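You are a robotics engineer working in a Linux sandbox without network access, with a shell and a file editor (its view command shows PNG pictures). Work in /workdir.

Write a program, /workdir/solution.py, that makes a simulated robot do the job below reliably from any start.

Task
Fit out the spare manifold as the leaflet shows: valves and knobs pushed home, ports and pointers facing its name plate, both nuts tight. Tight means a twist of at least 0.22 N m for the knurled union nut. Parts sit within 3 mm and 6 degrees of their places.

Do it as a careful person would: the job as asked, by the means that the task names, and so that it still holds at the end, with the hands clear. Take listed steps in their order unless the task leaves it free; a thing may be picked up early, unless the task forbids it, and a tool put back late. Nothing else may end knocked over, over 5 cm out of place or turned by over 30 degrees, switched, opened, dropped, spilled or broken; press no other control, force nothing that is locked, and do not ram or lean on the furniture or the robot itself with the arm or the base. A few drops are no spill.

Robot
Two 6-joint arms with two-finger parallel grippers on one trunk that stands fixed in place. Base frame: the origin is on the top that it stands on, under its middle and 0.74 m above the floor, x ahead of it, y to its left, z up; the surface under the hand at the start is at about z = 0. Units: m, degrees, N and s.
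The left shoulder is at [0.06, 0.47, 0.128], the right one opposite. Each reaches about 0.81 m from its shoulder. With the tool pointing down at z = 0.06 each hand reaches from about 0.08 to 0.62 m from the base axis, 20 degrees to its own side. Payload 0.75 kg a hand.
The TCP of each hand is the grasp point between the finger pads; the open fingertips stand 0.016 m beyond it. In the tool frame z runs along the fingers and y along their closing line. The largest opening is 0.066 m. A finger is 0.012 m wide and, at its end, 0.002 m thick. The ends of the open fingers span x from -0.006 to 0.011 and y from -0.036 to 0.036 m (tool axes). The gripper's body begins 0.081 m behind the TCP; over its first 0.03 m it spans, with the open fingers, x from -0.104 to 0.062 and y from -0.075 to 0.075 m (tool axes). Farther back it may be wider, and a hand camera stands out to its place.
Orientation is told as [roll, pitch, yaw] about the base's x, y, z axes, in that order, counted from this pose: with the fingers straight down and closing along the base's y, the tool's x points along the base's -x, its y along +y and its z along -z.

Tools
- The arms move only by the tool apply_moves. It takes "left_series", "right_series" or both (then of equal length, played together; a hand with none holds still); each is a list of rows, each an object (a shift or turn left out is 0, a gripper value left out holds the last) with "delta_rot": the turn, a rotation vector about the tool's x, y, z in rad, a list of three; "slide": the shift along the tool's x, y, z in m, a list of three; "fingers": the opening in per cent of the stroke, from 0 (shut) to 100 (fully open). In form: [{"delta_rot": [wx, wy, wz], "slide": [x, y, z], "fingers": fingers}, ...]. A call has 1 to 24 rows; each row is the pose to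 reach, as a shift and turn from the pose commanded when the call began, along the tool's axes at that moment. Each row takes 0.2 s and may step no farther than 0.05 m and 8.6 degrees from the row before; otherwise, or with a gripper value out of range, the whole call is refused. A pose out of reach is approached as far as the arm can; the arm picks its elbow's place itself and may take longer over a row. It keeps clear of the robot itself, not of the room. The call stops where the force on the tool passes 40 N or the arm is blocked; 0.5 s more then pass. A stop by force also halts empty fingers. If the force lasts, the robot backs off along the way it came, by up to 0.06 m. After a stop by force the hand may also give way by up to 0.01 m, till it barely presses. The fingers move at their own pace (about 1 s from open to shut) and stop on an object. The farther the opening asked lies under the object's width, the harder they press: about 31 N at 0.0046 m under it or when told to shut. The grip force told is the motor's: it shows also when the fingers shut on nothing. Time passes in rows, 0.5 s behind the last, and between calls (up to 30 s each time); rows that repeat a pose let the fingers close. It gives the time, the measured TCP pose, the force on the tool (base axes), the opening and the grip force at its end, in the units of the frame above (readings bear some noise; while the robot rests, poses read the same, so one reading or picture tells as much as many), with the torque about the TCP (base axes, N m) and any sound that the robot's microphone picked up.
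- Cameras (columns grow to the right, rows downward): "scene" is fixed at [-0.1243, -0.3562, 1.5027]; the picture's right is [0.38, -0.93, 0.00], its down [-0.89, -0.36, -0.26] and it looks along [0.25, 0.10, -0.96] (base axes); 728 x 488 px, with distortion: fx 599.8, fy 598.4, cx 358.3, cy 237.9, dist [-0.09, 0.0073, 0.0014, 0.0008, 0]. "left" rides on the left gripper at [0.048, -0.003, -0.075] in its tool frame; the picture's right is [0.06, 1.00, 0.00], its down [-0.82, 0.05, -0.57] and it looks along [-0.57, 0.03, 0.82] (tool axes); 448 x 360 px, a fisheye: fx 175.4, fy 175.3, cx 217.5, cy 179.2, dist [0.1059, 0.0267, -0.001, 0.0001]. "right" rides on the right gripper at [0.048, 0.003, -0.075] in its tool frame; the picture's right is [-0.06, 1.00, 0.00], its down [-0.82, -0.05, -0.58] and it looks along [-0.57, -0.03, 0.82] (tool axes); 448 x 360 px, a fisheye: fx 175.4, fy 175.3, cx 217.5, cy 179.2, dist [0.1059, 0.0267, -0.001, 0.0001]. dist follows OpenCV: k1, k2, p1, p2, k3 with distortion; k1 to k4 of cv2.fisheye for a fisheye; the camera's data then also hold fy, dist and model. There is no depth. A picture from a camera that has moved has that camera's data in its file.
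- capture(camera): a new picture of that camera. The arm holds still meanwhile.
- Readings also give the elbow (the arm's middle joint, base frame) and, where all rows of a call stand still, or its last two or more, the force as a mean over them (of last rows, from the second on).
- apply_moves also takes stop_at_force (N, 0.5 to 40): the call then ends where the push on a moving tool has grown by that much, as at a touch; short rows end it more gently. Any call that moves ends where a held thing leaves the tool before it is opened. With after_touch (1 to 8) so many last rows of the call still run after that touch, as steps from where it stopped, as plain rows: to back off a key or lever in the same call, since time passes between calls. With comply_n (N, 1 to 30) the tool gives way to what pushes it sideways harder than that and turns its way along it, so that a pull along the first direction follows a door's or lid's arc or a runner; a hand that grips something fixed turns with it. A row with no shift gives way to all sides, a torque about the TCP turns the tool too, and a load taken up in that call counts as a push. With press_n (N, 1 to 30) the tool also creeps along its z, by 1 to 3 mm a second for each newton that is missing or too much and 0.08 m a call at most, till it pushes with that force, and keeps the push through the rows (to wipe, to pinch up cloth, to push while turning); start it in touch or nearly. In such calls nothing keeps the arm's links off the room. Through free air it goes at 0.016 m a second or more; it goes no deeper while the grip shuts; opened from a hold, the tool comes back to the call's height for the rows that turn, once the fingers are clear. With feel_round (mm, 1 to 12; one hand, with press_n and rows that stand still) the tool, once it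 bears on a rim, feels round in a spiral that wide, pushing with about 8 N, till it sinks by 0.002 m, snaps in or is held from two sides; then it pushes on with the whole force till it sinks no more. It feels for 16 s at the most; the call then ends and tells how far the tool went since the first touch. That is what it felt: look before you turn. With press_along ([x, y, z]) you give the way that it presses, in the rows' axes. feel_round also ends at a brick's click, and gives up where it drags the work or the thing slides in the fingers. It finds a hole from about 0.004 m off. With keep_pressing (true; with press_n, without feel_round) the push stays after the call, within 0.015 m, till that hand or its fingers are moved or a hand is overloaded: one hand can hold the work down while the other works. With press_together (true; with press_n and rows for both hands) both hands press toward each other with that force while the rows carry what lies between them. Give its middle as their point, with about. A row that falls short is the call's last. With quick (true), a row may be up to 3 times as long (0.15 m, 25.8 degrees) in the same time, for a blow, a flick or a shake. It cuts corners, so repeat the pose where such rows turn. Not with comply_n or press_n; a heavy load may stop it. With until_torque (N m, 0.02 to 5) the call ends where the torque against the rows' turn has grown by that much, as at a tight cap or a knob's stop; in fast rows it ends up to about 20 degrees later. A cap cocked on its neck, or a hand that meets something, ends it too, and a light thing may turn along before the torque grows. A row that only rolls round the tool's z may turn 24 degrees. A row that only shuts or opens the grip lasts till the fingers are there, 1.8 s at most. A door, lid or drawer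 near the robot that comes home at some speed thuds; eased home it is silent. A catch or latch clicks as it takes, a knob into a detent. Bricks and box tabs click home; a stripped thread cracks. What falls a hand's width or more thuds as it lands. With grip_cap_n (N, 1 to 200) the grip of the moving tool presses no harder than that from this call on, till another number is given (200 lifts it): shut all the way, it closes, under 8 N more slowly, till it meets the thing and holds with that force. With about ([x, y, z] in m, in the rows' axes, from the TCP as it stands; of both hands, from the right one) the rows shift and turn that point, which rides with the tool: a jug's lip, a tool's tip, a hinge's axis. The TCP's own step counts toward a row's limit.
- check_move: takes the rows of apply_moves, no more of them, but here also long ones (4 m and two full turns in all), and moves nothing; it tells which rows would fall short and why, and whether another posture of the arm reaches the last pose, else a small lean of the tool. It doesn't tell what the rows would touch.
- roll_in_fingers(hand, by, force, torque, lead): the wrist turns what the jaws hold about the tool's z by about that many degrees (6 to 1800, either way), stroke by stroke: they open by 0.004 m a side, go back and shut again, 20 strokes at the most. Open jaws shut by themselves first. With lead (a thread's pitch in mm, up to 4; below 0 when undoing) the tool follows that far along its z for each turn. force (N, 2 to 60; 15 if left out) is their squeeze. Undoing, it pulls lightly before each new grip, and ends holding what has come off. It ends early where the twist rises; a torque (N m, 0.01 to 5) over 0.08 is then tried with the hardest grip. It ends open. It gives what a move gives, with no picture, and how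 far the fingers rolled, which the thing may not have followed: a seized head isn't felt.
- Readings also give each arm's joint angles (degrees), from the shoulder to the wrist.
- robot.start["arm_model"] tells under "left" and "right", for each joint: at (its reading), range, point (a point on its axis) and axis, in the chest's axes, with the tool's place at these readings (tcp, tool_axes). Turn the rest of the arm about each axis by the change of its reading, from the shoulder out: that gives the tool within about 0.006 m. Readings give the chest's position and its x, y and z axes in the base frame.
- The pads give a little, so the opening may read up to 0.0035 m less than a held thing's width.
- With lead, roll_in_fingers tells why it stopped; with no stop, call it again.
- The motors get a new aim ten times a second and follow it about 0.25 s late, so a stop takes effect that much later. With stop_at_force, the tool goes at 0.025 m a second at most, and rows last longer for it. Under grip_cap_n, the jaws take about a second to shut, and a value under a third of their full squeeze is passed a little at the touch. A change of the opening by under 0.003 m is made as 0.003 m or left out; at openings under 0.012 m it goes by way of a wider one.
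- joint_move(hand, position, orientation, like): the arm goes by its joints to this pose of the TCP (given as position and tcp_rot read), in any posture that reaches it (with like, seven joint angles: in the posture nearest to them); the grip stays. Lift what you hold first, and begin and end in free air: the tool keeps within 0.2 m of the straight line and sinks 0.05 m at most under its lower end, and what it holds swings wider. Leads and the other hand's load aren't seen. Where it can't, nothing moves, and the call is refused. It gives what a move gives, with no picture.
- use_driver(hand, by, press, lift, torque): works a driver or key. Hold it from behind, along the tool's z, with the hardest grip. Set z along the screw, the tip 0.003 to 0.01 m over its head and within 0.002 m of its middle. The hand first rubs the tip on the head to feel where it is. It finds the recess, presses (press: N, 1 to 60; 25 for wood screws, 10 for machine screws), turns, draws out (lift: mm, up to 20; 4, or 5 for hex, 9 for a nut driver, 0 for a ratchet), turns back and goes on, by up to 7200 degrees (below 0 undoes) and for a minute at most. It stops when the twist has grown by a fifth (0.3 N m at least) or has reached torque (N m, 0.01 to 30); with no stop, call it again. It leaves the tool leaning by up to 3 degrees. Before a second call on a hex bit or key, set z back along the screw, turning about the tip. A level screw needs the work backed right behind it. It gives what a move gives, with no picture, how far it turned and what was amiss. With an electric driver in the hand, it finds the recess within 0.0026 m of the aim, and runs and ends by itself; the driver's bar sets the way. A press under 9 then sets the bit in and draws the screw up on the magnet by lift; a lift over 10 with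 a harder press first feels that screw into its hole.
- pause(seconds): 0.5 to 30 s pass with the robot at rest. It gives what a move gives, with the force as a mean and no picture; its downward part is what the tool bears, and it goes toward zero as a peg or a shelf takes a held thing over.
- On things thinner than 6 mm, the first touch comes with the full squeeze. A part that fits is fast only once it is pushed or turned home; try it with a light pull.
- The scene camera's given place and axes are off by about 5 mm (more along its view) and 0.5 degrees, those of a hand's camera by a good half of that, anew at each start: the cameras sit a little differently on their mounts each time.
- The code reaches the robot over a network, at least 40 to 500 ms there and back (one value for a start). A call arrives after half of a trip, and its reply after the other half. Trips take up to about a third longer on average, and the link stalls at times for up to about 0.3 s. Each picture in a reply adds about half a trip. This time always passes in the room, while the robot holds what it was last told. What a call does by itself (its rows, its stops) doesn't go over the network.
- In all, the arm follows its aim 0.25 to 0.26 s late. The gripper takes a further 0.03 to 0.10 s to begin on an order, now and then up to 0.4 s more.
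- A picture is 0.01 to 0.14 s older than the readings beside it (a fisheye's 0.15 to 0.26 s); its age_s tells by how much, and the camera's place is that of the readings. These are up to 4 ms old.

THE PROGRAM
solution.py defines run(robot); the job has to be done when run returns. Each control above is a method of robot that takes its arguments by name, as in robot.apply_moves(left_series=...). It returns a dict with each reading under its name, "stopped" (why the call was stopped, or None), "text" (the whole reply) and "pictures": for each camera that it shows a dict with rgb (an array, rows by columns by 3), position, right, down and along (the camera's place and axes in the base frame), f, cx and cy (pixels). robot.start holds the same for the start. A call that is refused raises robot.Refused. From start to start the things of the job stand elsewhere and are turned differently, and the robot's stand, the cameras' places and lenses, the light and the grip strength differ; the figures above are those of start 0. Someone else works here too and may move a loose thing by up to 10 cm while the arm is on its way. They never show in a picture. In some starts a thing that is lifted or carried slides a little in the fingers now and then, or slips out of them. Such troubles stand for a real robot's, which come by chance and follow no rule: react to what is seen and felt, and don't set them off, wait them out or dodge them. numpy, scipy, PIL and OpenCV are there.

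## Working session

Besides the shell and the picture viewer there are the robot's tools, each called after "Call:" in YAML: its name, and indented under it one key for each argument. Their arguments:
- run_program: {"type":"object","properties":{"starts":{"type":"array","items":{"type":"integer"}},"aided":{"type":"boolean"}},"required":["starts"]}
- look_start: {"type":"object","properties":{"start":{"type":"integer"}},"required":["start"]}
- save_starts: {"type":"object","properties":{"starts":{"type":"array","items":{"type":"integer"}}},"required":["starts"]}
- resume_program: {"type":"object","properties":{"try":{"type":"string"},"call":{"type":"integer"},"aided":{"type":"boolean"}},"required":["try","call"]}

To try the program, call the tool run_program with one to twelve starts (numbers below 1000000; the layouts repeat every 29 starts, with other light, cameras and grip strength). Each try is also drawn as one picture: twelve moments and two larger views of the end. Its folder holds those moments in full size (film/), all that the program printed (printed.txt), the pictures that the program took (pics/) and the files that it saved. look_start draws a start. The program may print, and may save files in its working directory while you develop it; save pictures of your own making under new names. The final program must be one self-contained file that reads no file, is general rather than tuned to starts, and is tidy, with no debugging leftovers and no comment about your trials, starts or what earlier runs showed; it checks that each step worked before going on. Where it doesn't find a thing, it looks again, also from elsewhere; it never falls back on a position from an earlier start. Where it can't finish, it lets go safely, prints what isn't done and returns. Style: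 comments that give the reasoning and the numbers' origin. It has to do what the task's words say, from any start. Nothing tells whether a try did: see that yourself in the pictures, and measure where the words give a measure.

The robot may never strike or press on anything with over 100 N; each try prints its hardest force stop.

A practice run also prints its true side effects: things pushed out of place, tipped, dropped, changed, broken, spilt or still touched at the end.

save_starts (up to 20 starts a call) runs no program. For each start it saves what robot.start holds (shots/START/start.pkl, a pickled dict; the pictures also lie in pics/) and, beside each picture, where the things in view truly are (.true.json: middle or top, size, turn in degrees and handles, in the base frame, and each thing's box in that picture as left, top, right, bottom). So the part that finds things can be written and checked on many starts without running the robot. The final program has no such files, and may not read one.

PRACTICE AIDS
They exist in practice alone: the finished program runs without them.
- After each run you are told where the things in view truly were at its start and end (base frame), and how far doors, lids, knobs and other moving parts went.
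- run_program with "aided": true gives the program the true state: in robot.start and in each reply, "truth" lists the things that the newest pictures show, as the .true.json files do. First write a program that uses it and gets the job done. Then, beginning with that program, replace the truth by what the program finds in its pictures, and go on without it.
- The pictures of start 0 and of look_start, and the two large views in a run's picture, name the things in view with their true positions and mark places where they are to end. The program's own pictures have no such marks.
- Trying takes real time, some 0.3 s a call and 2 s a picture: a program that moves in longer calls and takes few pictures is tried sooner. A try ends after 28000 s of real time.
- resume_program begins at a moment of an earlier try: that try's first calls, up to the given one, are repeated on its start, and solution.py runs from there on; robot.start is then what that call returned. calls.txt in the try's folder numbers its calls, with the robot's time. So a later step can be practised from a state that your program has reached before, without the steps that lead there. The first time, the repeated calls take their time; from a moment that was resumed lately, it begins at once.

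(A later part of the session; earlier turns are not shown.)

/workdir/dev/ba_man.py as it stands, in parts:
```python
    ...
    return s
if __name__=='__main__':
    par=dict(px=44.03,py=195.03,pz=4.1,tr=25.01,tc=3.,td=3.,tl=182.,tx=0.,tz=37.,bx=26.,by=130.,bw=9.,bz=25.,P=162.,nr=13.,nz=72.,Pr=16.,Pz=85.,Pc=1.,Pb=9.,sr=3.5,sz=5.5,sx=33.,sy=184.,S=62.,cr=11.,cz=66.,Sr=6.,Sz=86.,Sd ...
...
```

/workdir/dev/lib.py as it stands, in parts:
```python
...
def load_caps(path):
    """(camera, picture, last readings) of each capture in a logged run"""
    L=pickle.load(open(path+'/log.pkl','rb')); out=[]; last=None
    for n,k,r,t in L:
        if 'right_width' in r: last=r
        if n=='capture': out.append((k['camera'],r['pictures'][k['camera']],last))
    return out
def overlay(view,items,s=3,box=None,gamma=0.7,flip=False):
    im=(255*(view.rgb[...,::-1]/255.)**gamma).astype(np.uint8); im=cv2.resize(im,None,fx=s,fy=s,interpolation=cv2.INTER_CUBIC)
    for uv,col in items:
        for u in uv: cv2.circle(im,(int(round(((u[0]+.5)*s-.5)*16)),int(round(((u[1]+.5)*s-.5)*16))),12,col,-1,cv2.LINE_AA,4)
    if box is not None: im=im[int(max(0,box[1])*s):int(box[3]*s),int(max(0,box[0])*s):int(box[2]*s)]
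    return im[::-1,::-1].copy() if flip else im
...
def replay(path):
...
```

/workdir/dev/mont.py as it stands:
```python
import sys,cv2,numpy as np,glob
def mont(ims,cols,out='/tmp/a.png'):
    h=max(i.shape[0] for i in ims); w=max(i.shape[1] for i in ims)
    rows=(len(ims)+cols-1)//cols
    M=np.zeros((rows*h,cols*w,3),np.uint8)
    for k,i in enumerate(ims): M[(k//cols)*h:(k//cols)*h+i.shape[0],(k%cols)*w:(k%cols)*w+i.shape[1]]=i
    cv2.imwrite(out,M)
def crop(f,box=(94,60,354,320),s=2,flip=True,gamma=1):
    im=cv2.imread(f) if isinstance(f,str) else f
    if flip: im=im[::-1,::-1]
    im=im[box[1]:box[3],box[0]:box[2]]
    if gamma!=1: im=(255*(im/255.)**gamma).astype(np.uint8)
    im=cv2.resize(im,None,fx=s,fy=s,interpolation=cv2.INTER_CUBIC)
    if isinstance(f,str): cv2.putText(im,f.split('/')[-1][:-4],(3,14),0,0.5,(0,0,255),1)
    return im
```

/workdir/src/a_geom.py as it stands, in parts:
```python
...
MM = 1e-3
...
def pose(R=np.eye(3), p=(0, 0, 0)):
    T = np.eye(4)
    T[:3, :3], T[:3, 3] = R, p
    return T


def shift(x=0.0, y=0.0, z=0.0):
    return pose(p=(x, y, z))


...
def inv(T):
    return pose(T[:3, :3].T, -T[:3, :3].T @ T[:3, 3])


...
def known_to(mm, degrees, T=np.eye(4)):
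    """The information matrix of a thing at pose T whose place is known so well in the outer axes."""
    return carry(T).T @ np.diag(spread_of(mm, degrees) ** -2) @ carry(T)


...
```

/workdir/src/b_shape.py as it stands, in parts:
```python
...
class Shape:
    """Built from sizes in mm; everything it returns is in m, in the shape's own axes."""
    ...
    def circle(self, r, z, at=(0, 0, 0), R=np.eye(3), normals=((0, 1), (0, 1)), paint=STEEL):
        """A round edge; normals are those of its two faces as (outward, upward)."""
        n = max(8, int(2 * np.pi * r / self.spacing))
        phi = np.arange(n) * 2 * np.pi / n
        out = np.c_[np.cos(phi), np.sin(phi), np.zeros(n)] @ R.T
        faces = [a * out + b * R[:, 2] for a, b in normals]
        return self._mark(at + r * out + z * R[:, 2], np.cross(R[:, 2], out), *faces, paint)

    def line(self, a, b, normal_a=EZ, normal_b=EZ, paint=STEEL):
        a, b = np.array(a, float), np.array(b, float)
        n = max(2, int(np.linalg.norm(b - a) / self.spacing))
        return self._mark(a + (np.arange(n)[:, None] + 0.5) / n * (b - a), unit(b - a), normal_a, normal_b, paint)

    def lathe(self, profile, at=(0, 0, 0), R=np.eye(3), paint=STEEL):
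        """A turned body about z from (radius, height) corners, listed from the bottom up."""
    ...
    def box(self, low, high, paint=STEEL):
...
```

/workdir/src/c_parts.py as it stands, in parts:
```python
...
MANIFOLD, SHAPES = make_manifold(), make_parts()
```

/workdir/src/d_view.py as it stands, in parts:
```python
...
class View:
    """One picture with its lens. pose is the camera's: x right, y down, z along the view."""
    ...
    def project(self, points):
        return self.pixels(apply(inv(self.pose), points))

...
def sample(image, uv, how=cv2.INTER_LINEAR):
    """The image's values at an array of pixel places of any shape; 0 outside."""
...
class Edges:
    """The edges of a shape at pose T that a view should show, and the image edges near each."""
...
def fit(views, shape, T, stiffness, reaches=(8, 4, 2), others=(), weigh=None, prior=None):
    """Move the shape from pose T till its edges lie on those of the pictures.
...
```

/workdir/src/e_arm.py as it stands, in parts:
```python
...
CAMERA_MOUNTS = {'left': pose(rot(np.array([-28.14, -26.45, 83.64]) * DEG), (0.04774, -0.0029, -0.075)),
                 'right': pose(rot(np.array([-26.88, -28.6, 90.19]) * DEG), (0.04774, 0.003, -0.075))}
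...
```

View /tmp/a.png

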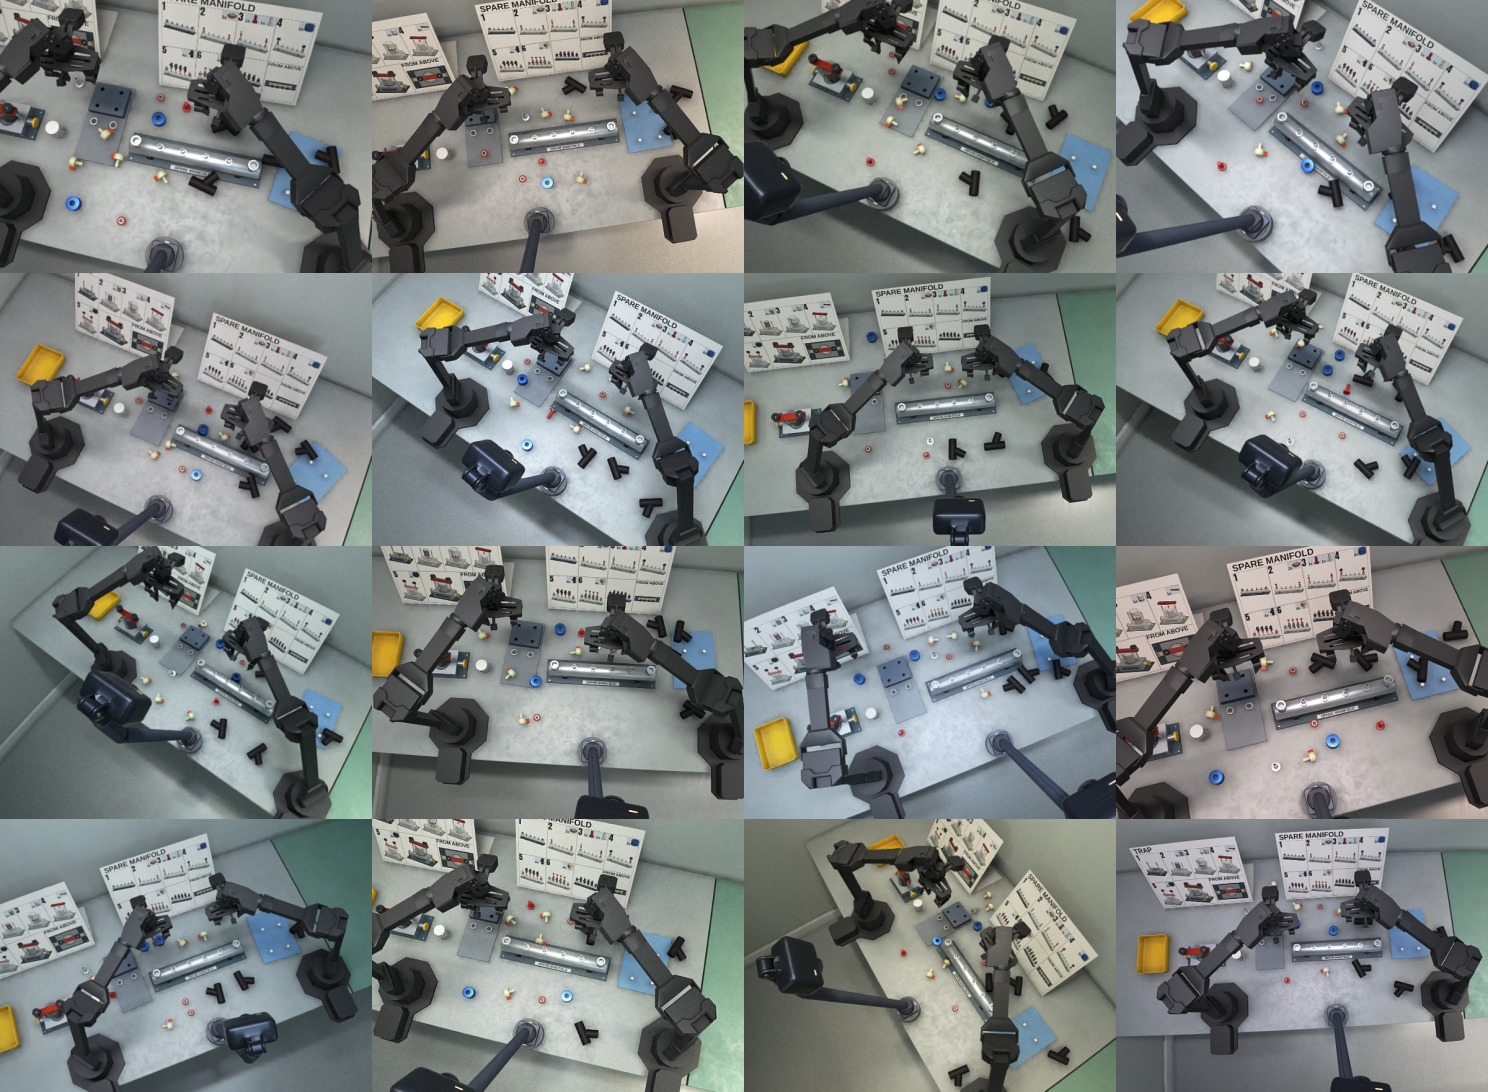

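```bash
cd /workdir; export OMP_NUM_THREADS=1; cat > dev/ortho.py <<'EOF'
from lib import *
def ortho(V,x0,x1,y0,y1,z=0,res=1e-3,power=8):
    x,y=np.meshgrid(np.arange(x1,x0,-res),np.arange(y1,y0,-res),indexing='ij'); P=np.dstack([x,y,np.full(x.shape,z)])
    tot=np.zeros(x.shape+(3,)); W=np.zeros(x.shape)
    for v in V:
        s=P-v.pose[:3,3]; sq=(s*s).sum(-1); uv=v.project(P)
        w=sample(v.clear,uv,cv2.INTER_NEAREST)*(s[...,2]**2/sq)**power*(s@v.pose[:3,2]>0)*(v.focal[0]**2/sq/500**2)
        g=v.rgb.astype(np.float32); g=g/np.median(g[v.clear>0],0)*150
        tot+=w[...,None]*sample(g,uv,cv2.INTER_CUBIC); W+=w
    im=(tot/(W[...,None]+1e-12)).clip(0,255).astype(np.uint8)[...,::-1].copy()
    for gx in np.arange(np.ceil(x0*10)/10,x1,.1):
        r=int(round((x1-gx)/res)); im[r:r+1,::6]=(0,255,255); cv2.putText(im,'%.0f'%(gx*1e3),(2,r-2),0,.4,(0,0,255))
    for gy in np.arange(np.ceil(y0*10)/10,y1,.1):
        c=int(round((y1-gy)/res)); im[::6,c:c+1]=(0,255,255); cv2.putText(im,'%.0f'%(gy*1e3),(c+2,12),0,.4,(0,0,255))
    return im
if __name__=='__main__':
    arms,V=replay('/workdir/runs/006_start0'); print(len(V),arms['left'].bench)
    L=pickle.load(open('/workdir/runs/006_start0/log.pkl','rb'))
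    sv=[View(r['pictures']['scene']) for n,k,r,t in L if n=='capture' and k['camera']=='scene'][0]
    sv.pose=arms['left'].bench@sv.pose; T=fit([sv],MANIFOLD,np.eye(4),known_to(10,1),(4,2,2))[0]; sv.pose=inv(T)@sv.pose
    cv2.imwrite('/tmp/a.png',np.vstack([ortho(V[:16],-.42,.42,-.62,.92,res=1.1e-3),ortho([sv],-.42,.42,-.62,.92,res=1.1e-3)]))
EOF
cd dev; python ortho.py
```

```text
34 [[ 1.   -0.    0.   -0.29]
 [ 0.    1.    0.    0.11]
 [ 0.    0.    1.    0.  ]
 [ 0.    0.    0.    1.  ]]
```

View /tmp/a.png

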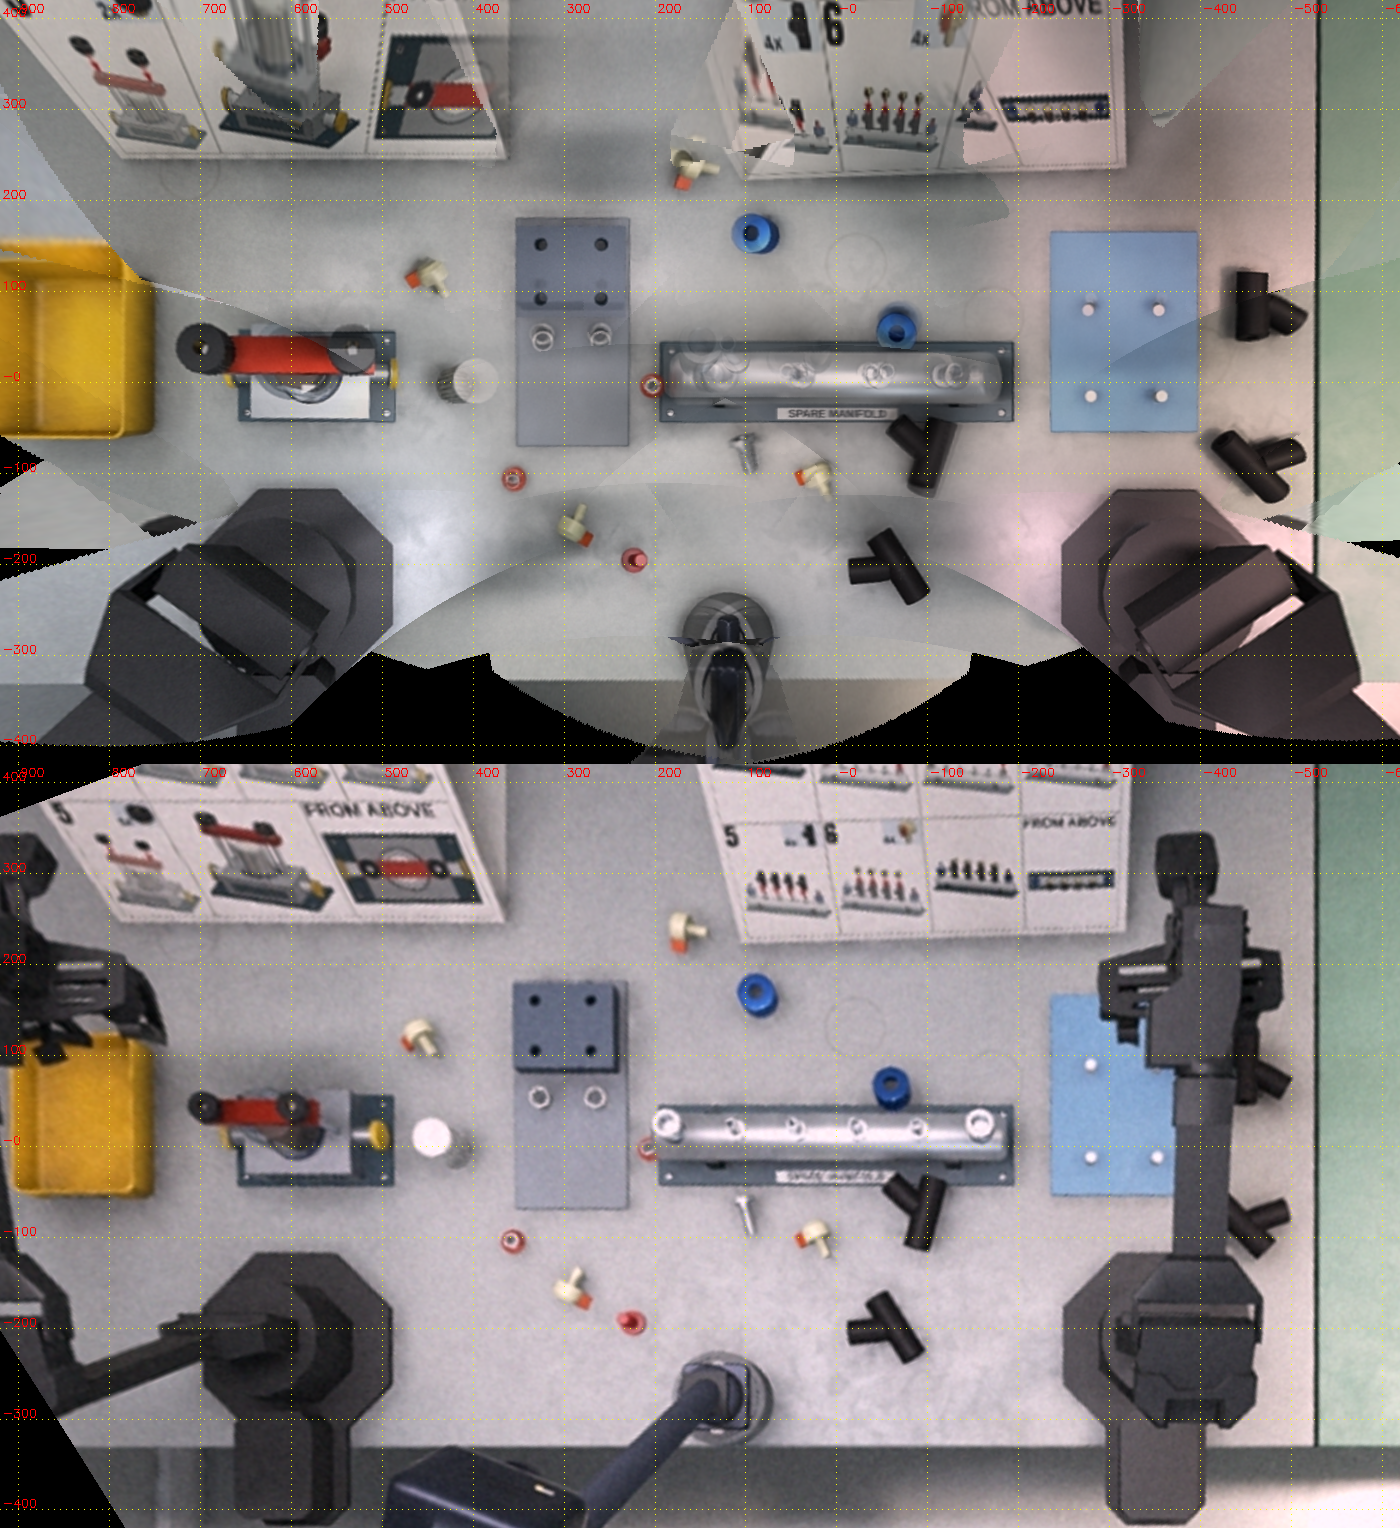

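```bash
cd /workdir; export OMP_NUM_THREADS=1; cat > src/c_scenery.py <<'EOF'
def make_fittings_board():
    s = Shape(2).box((-125, -62, 0), (125, 62, 5)).box((27, -56, 5), (123, 56, 29))
    for y in (32, -32):
        s.lathe([(12.5, 5), (12.5, 15)], (-5, y, 0))
    return s


def make_valve_board():
    s = Shape(2).box((-110, -80, 0), (110, 80, 5))
    for x, y in ((-68, 38), (-68, -38), (22, 38), (22, -38)):
        s.lathe([(6, 5), (6, 22)], (x, y, 0))
    return s
EOF
cd dev; cat > t1.py <<'EOF'
from lib import *
arms,V=replay('/workdir/runs/006_start0')
ims=[]
for S,T in ((make_fittings_board(),shift(.055,.29)),(make_valve_board(),shift(.055,-.315))):
    T,share,_=fit(V[:16],S,T,known_to((5,5,2),(.3,.3,3),T),(6,3,2)); print(T[:3,3]*1e3,share)
    sc=[]
    for v in V[:16]:
        e=Edges(v,S,T,gap=4); sc.append(len(e.points))
    for i in np.argsort(sc)[::-1][:3]:
        v=V[i]; e=Edges(v,S,T,gap=4); lo=e.uv.min(0)-8; hi=e.uv.max(0)+8
        im=overlay(v,[(e.uv,(0,255,0))],3,(*lo,*hi),flip=True); f=min(520/im.shape[1],520/im.shape[0]); im=cv2.resize(im,None,fx=f,fy=f,interpolation=cv2.INTER_AREA)
        o=np.zeros((520,520,3),np.uint8); o[:im.shape[0],:im.shape[1]]=im[:520,:520]; ims.append(o)
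cv2.imwrite('/tmp/a.png',np.vstack([np.hstack(ims[:3]),np.hstack(ims[3:])]))
EOF
python t1.py
```

```text
[ 50.44 290.41  -0.21] 0.5806754403287703
[  54.12 -315.43   -0.12] 0.6221807113936544
```

View /tmp/a.png

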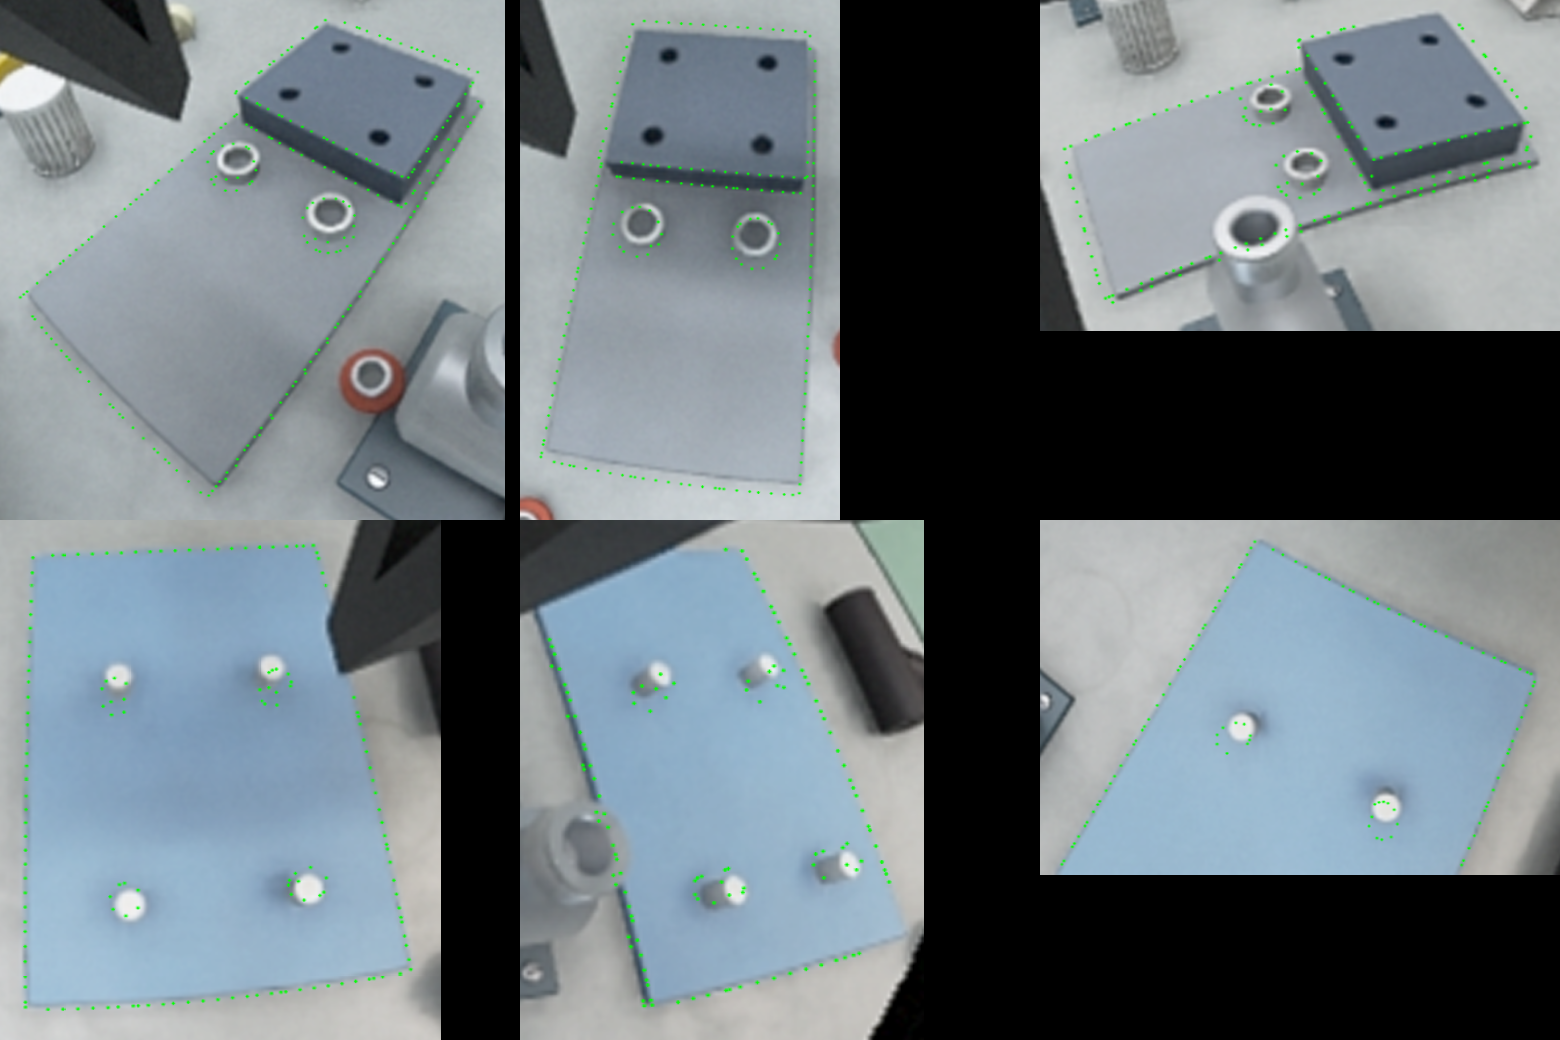

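```bash
cd /workdir/dev; export OMP_NUM_THREADS=1; cat > t1.py <<'EOF'
from lib import *
arms,V=replay('/workdir/runs/006_start0'); V=V[:16]; O=[(MANIFOLD,np.eye(4))]
def m(name,S,at,mm=(6,6,4)):
    T=shift(*np.array(at)*MM); T,share,_=fit(V,S,T,known_to(mm,.01,pose()),(5,3,2,2),O); print(name,T[:3,3]*1e3,'%.2f'%share)
for y in (258,322): m('socket',Shape(1).circle(12,0).circle(8,0),(55,y,15))
for x in (-15,83):
    for y in (-277,-353): m('pin',Shape(1).circle(6,0),(x,y,22))
for x in (88,148):
    for y in (260,320): m('hole',Shape(1).circle(5,0),(x,y,29))
m('block x0',Shape(1).line((0,-45,0),(0,45,0)),(76,290,29),(6,.1,3))
m('block x1',Shape(1).line((0,-45,0),(0,45,0)),(168,290,29),(6,.1,3))
m('block y0',Shape(1).line((-40,0,0),(40,0,0)),(122,236,29),(.1,6,3))
m('block y1',Shape(1).line((-40,0,0),(40,0,0)),(122,344,29),(.1,6,3))
m('board x0',Shape(1).line((0,-55,0),(0,55,0)),(-70,290,4),(6,.1,3))
m('board y0',Shape(1).line((-60,0,0),(60,0,0)),(0,228,4),(.1,6,3))
m('board y1',Shape(1).line((-60,0,0),(60,0,0)),(0,352,4),(.1,6,3))
m('vboard',Shape(1).line((-110,80,0),(110,80,0)).line((-110,-80,0),(110,-80,0)).line((110,-80,0),(110,80,0)).line((-110,-80,0),(-110,80,0)),(55,-315,4))
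m('cart',Shape(1).lathe([(20,0),(20,55)]),(-5,420,0),(6,6,1))
EOF
python t1.py; cd ..; python - <<'EOF'
import json
for s in (6,7,15,18,23,27,28,0,1,2,3,4,5,8,9,10,11,12,13,14,16,17,19,20,21,22,24,25,26):
    seen={}
    for c in ('scene','left','right'):
        for t in json.load(open(f'shots/{s}/pics/000_{c}.true.json'))['things']:
            if any(k in t['name'] for k in('leaf','thumb','clamp')): seen[(t['name'],tuple(t['centre']))]=t
    if seen: print(s,[(k[0][:9],k[1],t['yaw'],t['foot_top_z']) for k,t in seen.items()])
EOF
```

```text
socket [ 49.09 260.15  15.18] 0.82
socket [ 49.2  320.47  15.08] 0.82
pin [ -16.92 -279.31   20.4 ] 0.79
pin [ -16.83 -352.23   19.4 ] 0.83
pin [  83.26 -279.66   21.35] 0.83
pin [  83.01 -351.69   20.52] 0.84
hole [ 94.18 259.96  27.93] 0.68
hole [ 83.43 319.39  26.7 ] 0.22
hole [148.18 259.22  28.62] 0.71
hole [148.55 319.23  28.91] 0.67
block x0 [ 77.85 290.    26.7 ] 0.77
block x1 [168.75 290.    26.88] 0.76
block y0 [122.   236.27  28.25] 0.74
block y1 [122.   344.95  28.15] 0.85
board x0 [-70.66 290.     6.34] 0.82
board y0 [ -0.   226.92   1.85] 0.73
board y1 [ -0.   352.19   5.07] 0.84
vboard [  54.25 -315.25    5.59] 0.76
cart [ -4.87 420.67  -1.52] 0.78
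6 [('leaflet', (0.598, -0.052, 0.133), -89.0, [0.0, 0.265])]
7 [('leaflet', (0.611, -0.015, 0.133), -89.0, [0.0, 0.265])]
15 [('leaflet', (0.609, -0.038, 0.133), -93.0, [0.0, 0.265])]
18 [('leaflet', (0.603, -0.134, 0.133), -90.0, [0.0, 0.265])]
23 [('leaflet', (0.619, -0.07, 0.133), -90.0, [0.0, 0.265])]
27 [('leaflet', (0.619, -0.02, 0.133), -90.0, [0.0, 0.265])]
28 [('leaflet', (0.613, 0.011, 0.133), -89.0, [0.0, 0.265])]
3 [('black thu', (0.285, 0.306, 0.124), -90.0, [0.115, 0.133])]
9 [('black thu', (0.285, 0.506, 0.124), -90.0, [0.115, 0.133])]
10 [('black thu', (0.285, 0.506, 0.124), -90.0, [0.115, 0.133])]
11 [('black thu', (0.285, 0.506, 0.124), -90.0, [0.115, 0.133]), ('red clamp', (0.285, 0.55, 0.109), -90.0, [0.103, 0.115])]
20 [('black thu', (0.285, 0.444, 0.124), -90.0, [0.115, 0.133]), ('red clamp', (0.285, 0.4, 0.109), -90.0, [0.103, 0.115])]
21 [('black thu', (0.285, 0.506, 0.124), -90.0, [0.115, 0.133])]
25 [('black thu', (0.285, 0.294, 0.124), -90.0, [0.115, 0.133]), ('red clamp', (0.285, 0.25, 0.109), -90.0, [0.103, 0.115])]
```

```bash
cd /workdir/dev; export OMP_NUM_THREADS=1; cat > t1.py <<'EOF'
from lib import *
arms,V=replay('/workdir/runs/006_start0')
ims=[]
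for i in (0,3,6,8,11,14):
    v=V[i]; im=v.rgb[...,::-1].copy(); im[cv2.Canny(v.clear*255,50,100)>0]=(0,255,0); ims.append(im)
cv2.imwrite('/tmp/a.png',np.vstack([np.hstack(ims[:3]),np.hstack(ims[3:])]))
print(CAMERA_MOUNTS['left'])
EOF
python t1.py
```

```text
[[ 0.06 -0.82 -0.57  0.05]
 [ 1.    0.05  0.03 -0.  ]
 [-0.   -0.58  0.82 -0.07]
 [ 0.    0.    0.    1.  ]]
```

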